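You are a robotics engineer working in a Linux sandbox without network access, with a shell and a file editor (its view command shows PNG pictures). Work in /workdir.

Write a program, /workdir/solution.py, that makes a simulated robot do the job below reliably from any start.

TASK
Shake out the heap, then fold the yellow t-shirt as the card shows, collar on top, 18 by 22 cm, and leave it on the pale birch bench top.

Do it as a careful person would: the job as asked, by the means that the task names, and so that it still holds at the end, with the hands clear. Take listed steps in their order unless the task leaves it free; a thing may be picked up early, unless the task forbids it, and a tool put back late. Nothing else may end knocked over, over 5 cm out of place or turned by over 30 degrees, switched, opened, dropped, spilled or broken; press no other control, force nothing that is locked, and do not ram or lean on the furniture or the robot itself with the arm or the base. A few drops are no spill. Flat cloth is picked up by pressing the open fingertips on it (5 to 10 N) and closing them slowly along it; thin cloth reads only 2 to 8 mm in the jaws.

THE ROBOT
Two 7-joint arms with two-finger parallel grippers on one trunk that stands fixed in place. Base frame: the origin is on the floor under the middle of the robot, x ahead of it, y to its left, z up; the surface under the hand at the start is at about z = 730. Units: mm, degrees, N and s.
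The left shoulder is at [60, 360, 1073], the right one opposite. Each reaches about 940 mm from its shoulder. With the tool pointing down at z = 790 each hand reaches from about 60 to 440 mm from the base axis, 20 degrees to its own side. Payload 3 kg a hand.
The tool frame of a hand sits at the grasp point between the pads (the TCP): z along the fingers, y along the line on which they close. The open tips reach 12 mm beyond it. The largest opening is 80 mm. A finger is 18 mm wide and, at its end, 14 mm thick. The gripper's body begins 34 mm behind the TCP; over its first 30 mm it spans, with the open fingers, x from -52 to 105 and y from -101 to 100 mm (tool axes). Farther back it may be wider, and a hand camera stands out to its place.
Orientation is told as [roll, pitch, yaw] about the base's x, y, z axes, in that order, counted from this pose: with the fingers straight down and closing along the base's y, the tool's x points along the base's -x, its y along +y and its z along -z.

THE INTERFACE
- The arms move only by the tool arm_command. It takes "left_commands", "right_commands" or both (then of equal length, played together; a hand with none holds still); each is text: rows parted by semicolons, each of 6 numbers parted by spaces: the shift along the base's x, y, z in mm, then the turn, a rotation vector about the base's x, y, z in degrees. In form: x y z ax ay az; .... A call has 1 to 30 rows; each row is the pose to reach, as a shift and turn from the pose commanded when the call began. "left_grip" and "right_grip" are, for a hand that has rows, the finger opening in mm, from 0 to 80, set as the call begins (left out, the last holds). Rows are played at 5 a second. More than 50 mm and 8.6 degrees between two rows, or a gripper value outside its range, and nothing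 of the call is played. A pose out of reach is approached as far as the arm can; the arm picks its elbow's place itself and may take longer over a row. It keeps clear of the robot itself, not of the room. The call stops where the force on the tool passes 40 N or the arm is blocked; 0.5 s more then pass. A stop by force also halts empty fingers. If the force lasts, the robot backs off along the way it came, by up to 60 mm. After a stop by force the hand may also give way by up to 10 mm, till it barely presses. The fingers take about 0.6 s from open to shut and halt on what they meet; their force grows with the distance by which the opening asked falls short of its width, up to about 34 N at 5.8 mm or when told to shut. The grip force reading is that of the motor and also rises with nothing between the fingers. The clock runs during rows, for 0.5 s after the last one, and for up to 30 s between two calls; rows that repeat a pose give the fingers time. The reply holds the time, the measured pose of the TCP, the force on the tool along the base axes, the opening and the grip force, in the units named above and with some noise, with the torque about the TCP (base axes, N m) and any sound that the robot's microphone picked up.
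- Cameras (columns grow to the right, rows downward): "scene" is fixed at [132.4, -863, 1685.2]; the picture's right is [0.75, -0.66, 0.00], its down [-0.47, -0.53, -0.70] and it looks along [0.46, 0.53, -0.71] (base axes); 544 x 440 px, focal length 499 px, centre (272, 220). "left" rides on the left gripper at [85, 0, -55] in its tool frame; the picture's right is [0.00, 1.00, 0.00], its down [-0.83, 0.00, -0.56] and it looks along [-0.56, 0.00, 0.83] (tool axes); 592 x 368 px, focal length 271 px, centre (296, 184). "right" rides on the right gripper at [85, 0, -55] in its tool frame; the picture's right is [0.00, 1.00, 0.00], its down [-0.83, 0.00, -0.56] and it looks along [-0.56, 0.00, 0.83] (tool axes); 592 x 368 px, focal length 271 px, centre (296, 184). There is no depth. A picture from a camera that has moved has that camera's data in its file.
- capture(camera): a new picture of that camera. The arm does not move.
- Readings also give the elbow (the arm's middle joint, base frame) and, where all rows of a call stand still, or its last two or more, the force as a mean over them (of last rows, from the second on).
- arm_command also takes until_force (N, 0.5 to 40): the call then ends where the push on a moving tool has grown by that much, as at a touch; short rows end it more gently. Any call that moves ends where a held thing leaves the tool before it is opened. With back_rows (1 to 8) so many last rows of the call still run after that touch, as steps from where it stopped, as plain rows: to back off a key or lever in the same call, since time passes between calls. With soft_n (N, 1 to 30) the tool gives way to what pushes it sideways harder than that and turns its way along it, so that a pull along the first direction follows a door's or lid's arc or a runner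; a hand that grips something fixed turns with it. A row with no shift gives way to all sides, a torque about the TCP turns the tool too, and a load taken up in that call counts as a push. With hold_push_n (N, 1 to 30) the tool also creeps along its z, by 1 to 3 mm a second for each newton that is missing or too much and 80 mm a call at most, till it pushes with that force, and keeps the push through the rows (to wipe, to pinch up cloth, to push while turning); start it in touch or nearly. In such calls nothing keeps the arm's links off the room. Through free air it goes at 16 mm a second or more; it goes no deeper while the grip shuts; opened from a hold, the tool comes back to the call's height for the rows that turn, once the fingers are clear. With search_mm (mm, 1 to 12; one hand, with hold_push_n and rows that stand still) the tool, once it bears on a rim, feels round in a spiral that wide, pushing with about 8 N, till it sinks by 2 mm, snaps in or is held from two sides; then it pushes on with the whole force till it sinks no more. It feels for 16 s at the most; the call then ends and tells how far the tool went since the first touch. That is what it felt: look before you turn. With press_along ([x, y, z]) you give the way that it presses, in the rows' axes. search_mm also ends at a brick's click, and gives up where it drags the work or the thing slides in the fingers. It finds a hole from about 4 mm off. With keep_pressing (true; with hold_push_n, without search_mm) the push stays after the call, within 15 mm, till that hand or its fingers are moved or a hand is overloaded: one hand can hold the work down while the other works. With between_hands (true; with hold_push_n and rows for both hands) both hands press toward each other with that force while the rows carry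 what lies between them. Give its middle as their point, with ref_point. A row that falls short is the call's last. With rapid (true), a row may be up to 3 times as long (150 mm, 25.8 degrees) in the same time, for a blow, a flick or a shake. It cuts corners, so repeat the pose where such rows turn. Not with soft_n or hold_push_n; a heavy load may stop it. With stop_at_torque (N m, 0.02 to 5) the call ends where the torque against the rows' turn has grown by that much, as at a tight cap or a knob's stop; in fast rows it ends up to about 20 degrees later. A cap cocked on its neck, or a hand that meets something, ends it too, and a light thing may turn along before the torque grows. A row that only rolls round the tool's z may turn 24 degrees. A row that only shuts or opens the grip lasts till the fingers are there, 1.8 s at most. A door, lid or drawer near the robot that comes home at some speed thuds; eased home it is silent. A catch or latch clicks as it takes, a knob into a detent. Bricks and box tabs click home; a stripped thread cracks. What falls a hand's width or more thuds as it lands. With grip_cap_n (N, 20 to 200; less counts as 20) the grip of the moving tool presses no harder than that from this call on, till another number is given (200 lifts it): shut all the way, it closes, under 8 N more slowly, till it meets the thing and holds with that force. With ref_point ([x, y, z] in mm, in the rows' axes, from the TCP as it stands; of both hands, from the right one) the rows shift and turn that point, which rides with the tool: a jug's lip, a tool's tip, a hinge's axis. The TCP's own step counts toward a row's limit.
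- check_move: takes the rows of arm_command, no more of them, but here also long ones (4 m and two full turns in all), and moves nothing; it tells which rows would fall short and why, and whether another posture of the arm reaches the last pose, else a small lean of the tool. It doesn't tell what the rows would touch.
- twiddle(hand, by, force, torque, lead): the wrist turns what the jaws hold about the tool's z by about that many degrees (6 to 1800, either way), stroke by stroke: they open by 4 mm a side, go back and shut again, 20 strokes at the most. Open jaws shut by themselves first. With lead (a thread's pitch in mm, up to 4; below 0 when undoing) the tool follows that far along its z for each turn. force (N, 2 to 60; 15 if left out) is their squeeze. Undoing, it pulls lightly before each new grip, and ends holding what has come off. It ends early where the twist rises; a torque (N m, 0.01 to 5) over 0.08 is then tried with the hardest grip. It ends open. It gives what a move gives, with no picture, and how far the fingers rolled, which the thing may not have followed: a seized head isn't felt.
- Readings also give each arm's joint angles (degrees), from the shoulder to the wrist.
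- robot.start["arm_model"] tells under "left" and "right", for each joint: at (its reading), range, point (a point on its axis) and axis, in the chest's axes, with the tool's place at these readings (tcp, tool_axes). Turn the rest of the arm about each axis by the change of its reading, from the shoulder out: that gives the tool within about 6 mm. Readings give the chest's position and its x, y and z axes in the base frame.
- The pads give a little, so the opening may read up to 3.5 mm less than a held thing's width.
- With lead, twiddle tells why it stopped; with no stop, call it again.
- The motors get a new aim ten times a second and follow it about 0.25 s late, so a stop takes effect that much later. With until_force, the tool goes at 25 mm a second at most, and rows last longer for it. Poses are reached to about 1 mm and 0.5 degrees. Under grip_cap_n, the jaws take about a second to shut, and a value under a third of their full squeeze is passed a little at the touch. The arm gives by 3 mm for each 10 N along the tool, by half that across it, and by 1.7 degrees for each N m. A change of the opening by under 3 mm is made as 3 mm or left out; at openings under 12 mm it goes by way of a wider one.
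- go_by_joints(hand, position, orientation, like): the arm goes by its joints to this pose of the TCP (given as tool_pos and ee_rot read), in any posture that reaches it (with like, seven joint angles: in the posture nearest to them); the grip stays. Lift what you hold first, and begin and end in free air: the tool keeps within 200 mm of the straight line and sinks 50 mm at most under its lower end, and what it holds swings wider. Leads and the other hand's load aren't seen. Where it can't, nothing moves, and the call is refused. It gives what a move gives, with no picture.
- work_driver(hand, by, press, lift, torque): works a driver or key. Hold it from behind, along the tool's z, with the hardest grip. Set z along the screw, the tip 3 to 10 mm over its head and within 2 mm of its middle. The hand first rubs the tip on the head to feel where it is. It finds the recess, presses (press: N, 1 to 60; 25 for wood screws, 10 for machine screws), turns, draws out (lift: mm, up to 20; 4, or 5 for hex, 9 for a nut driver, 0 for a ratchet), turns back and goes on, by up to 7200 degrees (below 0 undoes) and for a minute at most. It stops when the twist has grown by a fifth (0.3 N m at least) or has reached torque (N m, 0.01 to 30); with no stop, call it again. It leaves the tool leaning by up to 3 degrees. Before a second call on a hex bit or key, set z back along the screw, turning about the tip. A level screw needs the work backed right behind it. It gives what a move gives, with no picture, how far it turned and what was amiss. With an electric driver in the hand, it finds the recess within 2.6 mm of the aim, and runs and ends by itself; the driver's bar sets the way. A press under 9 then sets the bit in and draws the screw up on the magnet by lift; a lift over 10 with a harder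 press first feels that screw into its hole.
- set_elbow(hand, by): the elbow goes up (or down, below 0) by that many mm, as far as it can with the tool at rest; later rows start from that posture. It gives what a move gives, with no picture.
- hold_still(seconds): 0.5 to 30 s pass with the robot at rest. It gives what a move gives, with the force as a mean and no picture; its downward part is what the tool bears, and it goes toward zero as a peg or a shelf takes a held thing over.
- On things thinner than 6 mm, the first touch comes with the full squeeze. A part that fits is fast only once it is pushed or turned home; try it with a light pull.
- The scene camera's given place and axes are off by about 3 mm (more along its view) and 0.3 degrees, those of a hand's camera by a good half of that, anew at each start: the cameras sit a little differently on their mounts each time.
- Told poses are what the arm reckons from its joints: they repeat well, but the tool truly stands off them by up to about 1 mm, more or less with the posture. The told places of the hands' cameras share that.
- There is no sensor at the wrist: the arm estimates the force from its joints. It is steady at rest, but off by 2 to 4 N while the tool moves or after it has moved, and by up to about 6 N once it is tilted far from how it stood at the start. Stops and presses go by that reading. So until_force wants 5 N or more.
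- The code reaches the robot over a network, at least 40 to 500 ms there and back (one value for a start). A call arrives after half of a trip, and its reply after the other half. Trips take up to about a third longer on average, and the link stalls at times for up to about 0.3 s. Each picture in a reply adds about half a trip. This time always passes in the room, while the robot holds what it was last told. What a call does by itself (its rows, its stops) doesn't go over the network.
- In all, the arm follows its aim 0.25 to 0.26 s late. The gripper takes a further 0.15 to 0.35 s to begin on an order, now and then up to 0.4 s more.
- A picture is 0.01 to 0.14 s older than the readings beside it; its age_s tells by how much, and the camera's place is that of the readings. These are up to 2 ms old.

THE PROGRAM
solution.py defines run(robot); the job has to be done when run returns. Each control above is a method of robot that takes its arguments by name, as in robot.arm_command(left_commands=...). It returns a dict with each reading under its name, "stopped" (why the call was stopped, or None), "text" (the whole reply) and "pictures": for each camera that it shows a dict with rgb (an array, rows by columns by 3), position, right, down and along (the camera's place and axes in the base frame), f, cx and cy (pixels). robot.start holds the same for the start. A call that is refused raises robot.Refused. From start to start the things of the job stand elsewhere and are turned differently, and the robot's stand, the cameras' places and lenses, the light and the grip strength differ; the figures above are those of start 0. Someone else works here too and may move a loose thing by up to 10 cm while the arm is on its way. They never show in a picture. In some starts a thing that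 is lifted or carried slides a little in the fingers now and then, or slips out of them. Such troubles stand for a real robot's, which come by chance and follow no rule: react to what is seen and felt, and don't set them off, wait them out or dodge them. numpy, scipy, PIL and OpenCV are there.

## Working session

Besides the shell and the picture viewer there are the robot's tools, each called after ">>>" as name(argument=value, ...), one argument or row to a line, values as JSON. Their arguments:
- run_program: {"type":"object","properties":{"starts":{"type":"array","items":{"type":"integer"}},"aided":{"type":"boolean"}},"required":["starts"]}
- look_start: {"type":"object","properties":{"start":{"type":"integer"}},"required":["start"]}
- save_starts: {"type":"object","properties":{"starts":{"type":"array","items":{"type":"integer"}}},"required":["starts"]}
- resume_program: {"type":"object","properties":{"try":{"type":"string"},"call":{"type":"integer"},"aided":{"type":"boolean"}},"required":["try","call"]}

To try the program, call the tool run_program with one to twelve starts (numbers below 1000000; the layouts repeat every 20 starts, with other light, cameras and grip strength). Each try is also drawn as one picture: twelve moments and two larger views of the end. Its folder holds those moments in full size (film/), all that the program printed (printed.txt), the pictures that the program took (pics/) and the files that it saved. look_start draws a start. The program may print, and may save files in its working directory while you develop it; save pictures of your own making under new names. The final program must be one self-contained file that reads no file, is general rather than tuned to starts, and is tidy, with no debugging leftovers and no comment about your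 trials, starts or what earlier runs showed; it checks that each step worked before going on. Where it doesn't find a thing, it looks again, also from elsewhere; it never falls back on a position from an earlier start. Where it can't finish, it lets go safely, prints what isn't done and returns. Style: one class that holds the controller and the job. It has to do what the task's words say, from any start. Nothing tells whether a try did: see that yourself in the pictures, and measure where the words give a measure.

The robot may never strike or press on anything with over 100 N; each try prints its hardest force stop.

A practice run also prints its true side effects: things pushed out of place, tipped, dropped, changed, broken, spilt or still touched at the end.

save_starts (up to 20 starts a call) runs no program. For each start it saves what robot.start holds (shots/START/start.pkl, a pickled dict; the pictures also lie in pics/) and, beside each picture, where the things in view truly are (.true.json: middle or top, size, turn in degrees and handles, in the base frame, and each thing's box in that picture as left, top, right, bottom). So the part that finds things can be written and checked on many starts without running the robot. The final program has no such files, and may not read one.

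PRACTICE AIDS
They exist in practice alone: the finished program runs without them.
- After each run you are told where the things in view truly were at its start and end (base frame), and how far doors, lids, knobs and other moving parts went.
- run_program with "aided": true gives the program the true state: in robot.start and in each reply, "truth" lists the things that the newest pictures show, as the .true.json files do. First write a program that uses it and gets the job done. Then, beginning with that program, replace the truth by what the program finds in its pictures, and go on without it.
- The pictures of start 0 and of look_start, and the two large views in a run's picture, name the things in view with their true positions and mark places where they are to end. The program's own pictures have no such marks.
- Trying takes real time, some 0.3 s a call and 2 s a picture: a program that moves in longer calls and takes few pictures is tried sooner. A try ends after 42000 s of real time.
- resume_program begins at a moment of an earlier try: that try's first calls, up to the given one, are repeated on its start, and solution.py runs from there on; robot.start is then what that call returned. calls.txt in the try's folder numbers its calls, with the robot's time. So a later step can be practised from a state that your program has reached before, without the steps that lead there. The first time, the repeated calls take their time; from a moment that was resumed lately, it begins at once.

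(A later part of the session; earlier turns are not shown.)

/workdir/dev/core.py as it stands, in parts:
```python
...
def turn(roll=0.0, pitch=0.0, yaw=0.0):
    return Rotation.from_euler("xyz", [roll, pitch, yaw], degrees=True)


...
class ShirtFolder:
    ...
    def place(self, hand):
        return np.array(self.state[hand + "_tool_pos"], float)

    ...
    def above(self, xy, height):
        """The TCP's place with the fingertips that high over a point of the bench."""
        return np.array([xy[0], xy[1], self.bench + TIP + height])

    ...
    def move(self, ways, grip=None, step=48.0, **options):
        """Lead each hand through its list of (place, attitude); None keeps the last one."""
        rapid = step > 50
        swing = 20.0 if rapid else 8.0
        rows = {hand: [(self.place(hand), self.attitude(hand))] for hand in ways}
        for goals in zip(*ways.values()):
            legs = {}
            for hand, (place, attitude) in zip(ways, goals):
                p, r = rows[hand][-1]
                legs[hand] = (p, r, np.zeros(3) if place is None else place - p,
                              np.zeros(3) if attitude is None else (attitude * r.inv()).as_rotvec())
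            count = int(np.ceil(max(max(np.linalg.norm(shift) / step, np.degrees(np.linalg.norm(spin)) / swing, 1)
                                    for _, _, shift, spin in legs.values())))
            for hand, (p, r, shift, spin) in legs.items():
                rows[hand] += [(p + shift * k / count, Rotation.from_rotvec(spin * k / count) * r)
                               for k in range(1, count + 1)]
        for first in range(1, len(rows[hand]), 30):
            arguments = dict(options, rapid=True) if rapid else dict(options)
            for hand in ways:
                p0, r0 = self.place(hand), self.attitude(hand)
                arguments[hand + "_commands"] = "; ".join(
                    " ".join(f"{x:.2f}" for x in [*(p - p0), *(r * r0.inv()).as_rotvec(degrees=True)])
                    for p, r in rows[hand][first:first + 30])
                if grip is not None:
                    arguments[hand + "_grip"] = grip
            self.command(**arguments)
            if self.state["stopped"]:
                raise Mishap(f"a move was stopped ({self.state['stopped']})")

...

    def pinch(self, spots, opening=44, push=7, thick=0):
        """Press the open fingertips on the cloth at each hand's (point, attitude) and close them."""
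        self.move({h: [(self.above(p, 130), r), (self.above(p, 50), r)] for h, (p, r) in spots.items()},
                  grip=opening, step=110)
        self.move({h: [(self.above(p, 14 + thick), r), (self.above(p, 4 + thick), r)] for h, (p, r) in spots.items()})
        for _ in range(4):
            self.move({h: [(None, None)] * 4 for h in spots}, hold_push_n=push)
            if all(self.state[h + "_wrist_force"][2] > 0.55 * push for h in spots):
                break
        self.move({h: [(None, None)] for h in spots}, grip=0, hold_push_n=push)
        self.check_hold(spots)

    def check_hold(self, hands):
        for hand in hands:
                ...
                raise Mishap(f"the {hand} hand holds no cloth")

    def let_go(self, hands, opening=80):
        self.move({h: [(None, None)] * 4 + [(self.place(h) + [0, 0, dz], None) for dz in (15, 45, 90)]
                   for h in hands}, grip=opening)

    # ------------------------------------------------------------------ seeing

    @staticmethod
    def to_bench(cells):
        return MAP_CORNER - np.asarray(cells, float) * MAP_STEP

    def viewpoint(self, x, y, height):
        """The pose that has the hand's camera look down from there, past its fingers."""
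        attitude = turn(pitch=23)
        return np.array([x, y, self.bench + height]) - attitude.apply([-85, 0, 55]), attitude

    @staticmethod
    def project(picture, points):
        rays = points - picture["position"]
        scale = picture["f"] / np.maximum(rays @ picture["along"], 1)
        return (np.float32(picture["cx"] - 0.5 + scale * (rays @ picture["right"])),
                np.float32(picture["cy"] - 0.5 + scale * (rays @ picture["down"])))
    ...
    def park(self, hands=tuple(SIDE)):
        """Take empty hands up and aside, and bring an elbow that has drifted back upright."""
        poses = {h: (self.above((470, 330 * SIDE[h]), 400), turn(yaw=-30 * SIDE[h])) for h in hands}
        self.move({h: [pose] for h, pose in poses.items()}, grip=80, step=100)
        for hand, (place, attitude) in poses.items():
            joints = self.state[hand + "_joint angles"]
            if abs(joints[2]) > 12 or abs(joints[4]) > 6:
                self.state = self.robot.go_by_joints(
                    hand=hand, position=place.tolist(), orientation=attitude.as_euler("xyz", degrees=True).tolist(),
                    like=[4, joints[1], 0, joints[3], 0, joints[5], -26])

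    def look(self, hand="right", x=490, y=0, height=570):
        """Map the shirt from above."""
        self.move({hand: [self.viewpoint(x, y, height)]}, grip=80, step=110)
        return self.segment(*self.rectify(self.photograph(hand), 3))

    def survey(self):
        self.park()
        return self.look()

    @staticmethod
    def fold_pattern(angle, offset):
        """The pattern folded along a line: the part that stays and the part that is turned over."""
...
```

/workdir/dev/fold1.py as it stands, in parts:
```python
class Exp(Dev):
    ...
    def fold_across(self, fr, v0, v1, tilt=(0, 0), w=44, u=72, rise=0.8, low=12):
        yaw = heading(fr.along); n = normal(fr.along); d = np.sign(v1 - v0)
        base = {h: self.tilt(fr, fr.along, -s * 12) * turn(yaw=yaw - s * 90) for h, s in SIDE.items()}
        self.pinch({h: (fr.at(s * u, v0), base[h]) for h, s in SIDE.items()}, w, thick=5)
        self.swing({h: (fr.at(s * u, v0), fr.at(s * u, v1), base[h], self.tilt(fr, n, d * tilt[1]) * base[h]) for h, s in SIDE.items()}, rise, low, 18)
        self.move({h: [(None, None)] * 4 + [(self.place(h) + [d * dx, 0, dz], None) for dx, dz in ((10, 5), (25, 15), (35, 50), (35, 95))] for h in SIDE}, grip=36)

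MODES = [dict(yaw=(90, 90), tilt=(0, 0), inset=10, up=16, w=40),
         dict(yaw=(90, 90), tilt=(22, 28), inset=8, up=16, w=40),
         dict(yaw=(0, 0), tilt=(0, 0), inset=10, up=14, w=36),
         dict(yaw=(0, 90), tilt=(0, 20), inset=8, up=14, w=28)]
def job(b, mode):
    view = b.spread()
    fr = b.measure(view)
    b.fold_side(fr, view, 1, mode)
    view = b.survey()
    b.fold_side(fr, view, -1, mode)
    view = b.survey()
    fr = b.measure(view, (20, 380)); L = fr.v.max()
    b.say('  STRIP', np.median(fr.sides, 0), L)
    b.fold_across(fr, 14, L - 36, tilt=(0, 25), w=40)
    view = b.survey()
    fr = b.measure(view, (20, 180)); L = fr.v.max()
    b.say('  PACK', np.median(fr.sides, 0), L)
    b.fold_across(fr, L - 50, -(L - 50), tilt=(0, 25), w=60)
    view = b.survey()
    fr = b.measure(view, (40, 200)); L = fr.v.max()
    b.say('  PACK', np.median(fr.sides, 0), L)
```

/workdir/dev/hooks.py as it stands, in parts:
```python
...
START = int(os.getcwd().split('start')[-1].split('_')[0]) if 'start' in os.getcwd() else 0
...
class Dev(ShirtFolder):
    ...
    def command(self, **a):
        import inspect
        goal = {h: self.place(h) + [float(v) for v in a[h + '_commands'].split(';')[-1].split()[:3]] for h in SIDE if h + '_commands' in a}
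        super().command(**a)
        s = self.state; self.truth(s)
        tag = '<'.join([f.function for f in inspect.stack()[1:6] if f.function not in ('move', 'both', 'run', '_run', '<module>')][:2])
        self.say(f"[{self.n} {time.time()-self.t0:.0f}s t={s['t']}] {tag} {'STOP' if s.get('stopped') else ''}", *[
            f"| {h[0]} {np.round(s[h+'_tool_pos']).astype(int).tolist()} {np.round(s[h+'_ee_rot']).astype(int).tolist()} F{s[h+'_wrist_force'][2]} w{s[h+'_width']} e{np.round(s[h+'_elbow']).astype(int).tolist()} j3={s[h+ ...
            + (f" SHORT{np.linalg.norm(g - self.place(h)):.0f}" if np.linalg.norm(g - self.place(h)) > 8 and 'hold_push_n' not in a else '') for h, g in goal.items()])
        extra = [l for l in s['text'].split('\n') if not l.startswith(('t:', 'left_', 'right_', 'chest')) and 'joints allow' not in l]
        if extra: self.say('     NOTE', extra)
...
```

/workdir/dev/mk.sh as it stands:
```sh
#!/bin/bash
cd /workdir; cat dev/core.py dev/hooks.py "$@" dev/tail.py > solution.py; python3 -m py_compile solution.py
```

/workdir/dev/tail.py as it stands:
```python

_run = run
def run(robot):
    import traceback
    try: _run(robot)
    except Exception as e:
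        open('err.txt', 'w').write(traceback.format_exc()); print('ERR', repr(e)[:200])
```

```bash
cd /workdir; python3 - <<'EOF'
s=open('dev/core.py').read()
s=s.replace('''        self.park()
        return self.look()
''','''        self.park()
        view = self.look()
        self.park(["right"])
        return view
''')
s=s.replace('''        self.move({h: [pose] for h, pose in poses.items()}, grip=80, step=100)
''','''        for group in self.near_first({h: self.place(h) for h in hands})[::-1]:
            self.move({h: [poses[h]] for h in group}, grip=80, step=100)
''')
s=s.replace('''        self.move({h: [(self.above(p, 130), r), (self.above(p, 50), r)] for h, (p, r) in spots.items()},
                  grip=opening, step=110)
''','''        for group in self.near_first({h: p for h, (p, _) in spots.items()}):
            self.move({h: [(self.above(spots[h][0], height), spots[h][1]) for height in (130, 50)] for h in group},
                      grip=opening, step=100)
''')
s=s.replace('''    def pinch(self''','''    @staticmethod
    def near_first(places):
        """The hands in groups that may move together: one behind the other, they go in turn."""
        hands = sorted(places, key=lambda hand: places[hand][0])
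        return [[hand] for hand in hands] if places[hands[-1]][0] - places[hands[0]][0] > 150 else [hands]

    def pinch(self''')
s=s.replace('''            if self.state["stopped"]:
                raise''','''            if self.state["stopped"] and "hold_push_n" not in options:
                raise''')
s=s.replace('''grip=0, hold_push_n=push)
''','''grip=0, hold_push_n=push)
        if self.state["stopped"]:
            self.move({h: [(None, None)] for h in spots}, grip=0)
''')
open('dev/core.py','w').write(s)
s=open('dev/fold1.py').read().replace('tilt=(22, 28)','tilt=(15, 22)').replace('-s * 12)','-s * 0)').replace('u=72','u=76')
open('dev/fold1.py','w').write(s)
s=open('dev/hooks.py').read().replace("('move', 'both',","('move', 'both', 'command',")
open('dev/hooks.py','w').write(s)
EOF
dev/mk.sh dev/fold1.py dev/dry.py; C=50 python3 dev/mock.py 1; C=50 python3 dev/mock.py 3 | tail -n +4
cat > dev/r1.py <<'EOF'
def run(robot):
    job(Exp(robot), MODES[START % 4])
EOF
dev/mk.sh dev/fold1.py dev/r1.py
```

```text
27 ['lay_down'] (41, 'hand', 'fore', 10, [[343, 264, 1273], [636, 275, 1273]]) reach 694
28 ['shake', 'lay_down'] (41, 'hand', 'fore', 0, [[343, 264, 1163], [636, 275, 1163]]) reach 694
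29 ['lay_down'] (42, 'hand', 'fore', 0, [[343, 264, 1228], [636, 275, 1228]]) reach 695
86 ['fold_across', 'job'] (52, 'wrist', 'wrist', 0, [[687, 76, 755], [687, -76, 755]]) reach 723
t 183.39999999999912
86 ['fold_across', 'job'] (52, 'wrist', 'wrist', 0, [[687, 76, 755], [687, -76, 755]]) reach 723
t 183.39999999999912
```

```bash
cd /workdir; sed -i 's/L - 36, tilt=(0, 25)/L - 36, tilt=(0, 15)/' dev/fold1.py; dev/mk.sh dev/fold1.py dev/r1.py
```

```text
(no output)
```

>>> run_program(
  starts=[0,1,2,3,5,6,7,8],
  aided=true,
)

```text
start 0: the program ran to its end; ended at 535 s after 224 calls; force stops 1, the hardest at 41 N; side effects: none; picture: runs/008_start0/film.png
truly, at the start (base frame, mm): pale birch bench top top [650.0, -30.0, 730.0], turned -90.0 degrees; yellow t-shirt middle [487.0, -99.0, 762.0], its own corners (two of the hem, then the upper outer ends) [[566.0, -95.0, 731.0], [494.0, -104.0, 731.0], [438.0, -1.0, 731.0], [542.0, -176.0, 731.0]], the middle of its top edge [403.0, -77.0, 735.0], 21% lying open; folding card middle [905.0, -131.0, 863.0], turned -84.0 degrees
truly, at the end (base frame, mm): pale birch bench top top [650.0, -30.0, 730.0], turned -90.0 degrees; yellow t-shirt middle [434.0, 20.0, 736.0], its own corners (two of the hem, then the upper outer ends) [[637.0, -147.0, 732.0], [625.0, 158.0, 733.0], [347.0, 228.0, 739.0], [362.0, -159.0, 743.0]], the middle of its top edge [385.0, 32.0, 736.0], 77% lying open
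truly, parts that move: sash of the big window turns from 0 (shut) to 80 (open) degrees: 0 at the start, 0 to 0 on the way, 0 at the end
ERR Mishap('the shirt would not lie open')

start 1: the program ran to its end; ended at 214 s after 91 calls; force stops 0; side effects: child tee is still touched; picture: runs/008_start1/film.png
truly, at the start (base frame, mm): pale birch bench top top [650.0, -30.0, 730.0], turned -90.0 degrees; yellow t-shirt middle [487.0, -99.0, 762.0], its own corners (two of the hem, then the upper outer ends) [[566.0, -95.0, 731.0], [494.0, -104.0, 731.0], [438.0, -1.0, 731.0], [542.0, -176.0, 731.0]], the middle of its top edge [403.0, -77.0, 735.0], 21% lying open; folding card middle [902.0, -67.0, 863.0], turned -99.0 degrees
truly, at the end (base frame, mm): pale birch bench top top [650.0, -30.0, 730.0], turned -90.0 degrees; yellow t-shirt middle [480.0, 108.0, 1058.0], its own corners (two of the hem, then the upper outer ends) [[442.0, 53.0, 994.0], [521.0, 122.0, 831.0], [451.0, 167.0, 869.0], [479.0, 69.0, 1303.0]], the middle of its top edge [458.0, 55.0, 1084.0], 11% lying open; handle of the big window middle [244.0, 619.0, 1177.0], turned to 0.0 degrees (shut 0.0, open 90.0)
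truly, parts that move: sash of the big window turns from 0 (shut) to 80 (open) degrees: 0 at the start, 0 to 0 on the way, 0 at the end; handle of the big window turns from 0 (shut) to 90 (open) degrees: 0 at the start, 0 to 0 on the way, 0 at the end
ERR Mishap('the left hand holds no cloth')

start 2: the program ran to its end; ended at 723 s after 321 calls; force stops 5, the hardest at 69 N; side effects: none; picture: runs/008_start2/film.png
truly, at the start (base frame, mm): pale birch bench top top [650.0, -30.0, 730.0], turned -90.0 degrees; yellow t-shirt middle [487.0, -99.0, 762.0], its own corners (two of the hem, then the upper outer ends) [[566.0, -95.0, 731.0], [494.0, -104.0, 731.0], [438.0, -1.0, 731.0], [542.0, -176.0, 731.0]], the middle of its top edge [403.0, -77.0, 735.0], 21% lying open; folding card middle [907.0, -26.0, 863.0], turned -85.0 degrees; handle of the big window middle [244.0, 619.0, 1177.0], turned to 0.0 degrees (shut 0.0, open 90.0)
truly, at the end (base frame, mm): pale birch bench top top [650.0, -30.0, 730.0], turned -90.0 degrees; yellow t-shirt middle [386.0, -30.0, 743.0], its own corners (two of the hem, then the upper outer ends) [[539.0, -51.0, 736.0], [346.0, -246.0, 732.0], [330.0, -230.0, 755.0], [330.0, 249.0, 740.0]], the middle of its top edge [427.0, 15.0, 749.0], 37% lying open
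truly, parts that move: handle of the big window turns from 0 (shut) to 90 (open) degrees: 0 at the start, 0 to 0 on the way, 0 at the end; sash of the big window turns from 0 (shut) to 80 (open) degrees: 0 at the start, 0 to 0 on the way, 0 at the end
ERR Mishap('the shirt would not lie open')

start 3: the program ran to its end; ended at 636 s after 260 calls; force stops 3, the hardest at 70 N; side effects: none; picture: runs/008_start3/film.png
truly, at the start (base frame, mm): pale birch bench top top [650.0, -30.0, 730.0], turned -90.0 degrees; yellow t-shirt middle [493.0, -81.0, 762.0], its own corners (two of the hem, then the upper outer ends) [[414.0, -86.0, 731.0], [486.0, -77.0, 731.0], [542.0, -179.0, 731.0], [438.0, -4.0, 731.0]], the middle of its top edge [577.0, -103.0, 735.0], 20% lying open; folding card middle [923.0, -108.0, 863.0], turned -93.0 degrees
truly, at the end (base frame, mm): pale birch bench top top [650.0, -30.0, 730.0], turned -90.0 degrees; yellow t-shirt middle [455.0, 1.0, 736.0], its own corners (two of the hem, then the upper outer ends) [[261.0, -152.0, 739.0], [271.0, 136.0, 742.0], [560.0, 211.0, 740.0], [541.0, -170.0, 731.0]], the middle of its top edge [647.0, 6.0, 732.0], 82% lying open
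truly, parts that move: sash of the big window turns from 0 (shut) to 80 (open) degrees: 0 at the start, 0 to 0 on the way, 0 at the end
ERR Mishap('the shirt would not lie open')

start 5: the program ran to its end; ended at 551 s after 249 calls; force stops 2, the hardest at 74 N; side effects: none; picture: runs/008_start5/film.png
truly, at the start (base frame, mm): pale birch bench top top [650.0, -30.0, 730.0], turned -90.0 degrees; yellow t-shirt middle [493.0, -81.0, 762.0], its own corners (two of the hem, then the upper outer ends) [[414.0, -85.0, 731.0], [486.0, -76.0, 731.0], [542.0, -179.0, 731.0], [438.0, -4.0, 731.0]], the middle of its top edge [577.0, -103.0, 735.0], 20% lying open; folding card middle [908.0, -132.0, 863.0], turned -88.0 degrees
truly, at the end (base frame, mm): pale birch bench top top [650.0, -30.0, 730.0], turned -90.0 degrees; yellow t-shirt middle [436.0, 264.0, 754.0], its own corners (two of the hem, then the upper outer ends) [[464.0, 311.0, 766.0], [622.0, 269.0, 750.0], [594.0, 257.0, 731.0], [281.0, 209.0, 731.0]], the middle of its top edge [403.0, 288.0, 739.0], 23% lying open
truly, parts that move: sash of the big window turns from 0 (shut) to 80 (open) degrees: 0 at the start, 0 to 0 on the way, 0 at the end
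ERR Mishap('the left hand holds no cloth')

start 6: the program ran to its end; ended at 567 s after 226 calls; force stops 1, the hardest at 40 N; side effects: none; picture: runs/008_start6/film.png
truly, at the start (base frame, mm): pale birch bench top top [650.0, -30.0, 730.0], turned -90.0 degrees; yellow t-shirt middle [493.0, -81.0, 762.0], its own corners (two of the hem, then the upper outer ends) [[414.0, -86.0, 731.0], [486.0, -77.0, 731.0], [542.0, -179.0, 731.0], [438.0, -4.0, 731.0]], the middle of its top edge [577.0, -103.0, 735.0], 20% lying open
truly, at the end (base frame, mm): pale birch bench top top [650.0, -30.0, 730.0], turned -90.0 degrees; yellow t-shirt middle [429.0, 262.0, 753.0], its own corners (two of the hem, then the upper outer ends) [[617.0, 305.0, 755.0], [389.0, 229.0, 786.0], [246.0, 271.0, 731.0], [609.0, 258.0, 734.0]], the middle of its top edge [365.0, 251.0, 732.0], 25% lying open
truly, parts that move: sash of the big window turns from 0 (shut) to 80 (open) degrees: 0 at the start, 0 to 0 on the way, 0 at the end
ERR Mishap('the left hand holds no cloth')

start 7: the program ran to its end; ended at 648 s after 266 calls; force stops 2, the hardest at 73 N; side effects: child tee is still touched; picture: runs/008_start7/film.png
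truly, at the start (base frame, mm): pale birch bench top top [650.0, -30.0, 730.0], turned -90.0 degrees; yellow t-shirt middle [487.0, -99.0, 762.0], its own corners (two of the hem, then the upper outer ends) [[566.0, -95.0, 731.0], [494.0, -104.0, 731.0], [438.0, -1.0, 731.0], [542.0, -176.0, 731.0]], the middle of its top edge [403.0, -77.0, 735.0], 21% lying open; folding card middle [932.0, -107.0, 863.0], turned -91.0 degrees
truly, at the end (base frame, mm): pale birch bench top top [650.0, -30.0, 730.0], turned -90.0 degrees; yellow t-shirt middle [468.0, 46.0, 1084.0], its own corners (two of the hem, then the upper outer ends) [[394.0, 60.0, 862.0], [517.0, 10.0, 1039.0], [479.0, 70.0, 1306.0], [550.0, 70.0, 875.0]], the middle of its top edge [462.0, 12.0, 1105.0], 11% lying open; handle of the big window middle [244.0, 619.0, 1177.0], turned to 0.0 degrees (shut 0.0, open 90.0)
truly, parts that move: sash of the big window turns from 0 (shut) to 80 (open) degrees: 0 at the start, 0 to 0 on the way, 0 at the end; handle of the big window turns from 0 (shut) to 90 (open) degrees: 0 at the start, 0 to 0 on the way, 0 at the end
ERR Mishap('the left hand holds no cloth')

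start 8: the program ran to its end; ended at 536 s after 229 calls; force stops 4, the hardest at 110 N; side effects: none; picture: runs/008_start8/film.png
truly, at the start (base frame, mm): pale birch bench top top [650.0, -30.0, 730.0], turned -90.0 degrees; yellow t-shirt middle [493.0, -81.0, 762.0], its own corners (two of the hem, then the upper outer ends) [[414.0, -86.0, 731.0], [486.0, -77.0, 731.0], [542.0, -179.0, 731.0], [438.0, -4.0, 731.0]], the middle of its top edge [577.0, -103.0, 735.0], 20% lying open; folding card middle [924.0, -51.0, 863.0], turned -90.0 degrees
truly, at the end (base frame, mm): pale birch bench top top [650.0, -30.0, 730.0], turned -90.0 degrees; yellow t-shirt middle [405.0, 26.0, 742.0], its own corners (two of the hem, then the upper outer ends) [[319.0, -234.0, 747.0], [548.0, -56.0, 744.0], [353.0, 239.0, 743.0], [563.0, -11.0, 733.0]], the middle of its top edge [380.0, 177.0, 732.0], 45% lying open
truly, parts that move: sash of the big window turns from 0 (shut) to 80 (open) degrees: 0 at the start, 0 to 0 on the way, 0 at the end
ERR Mishap('the shirt would not lie open')
```

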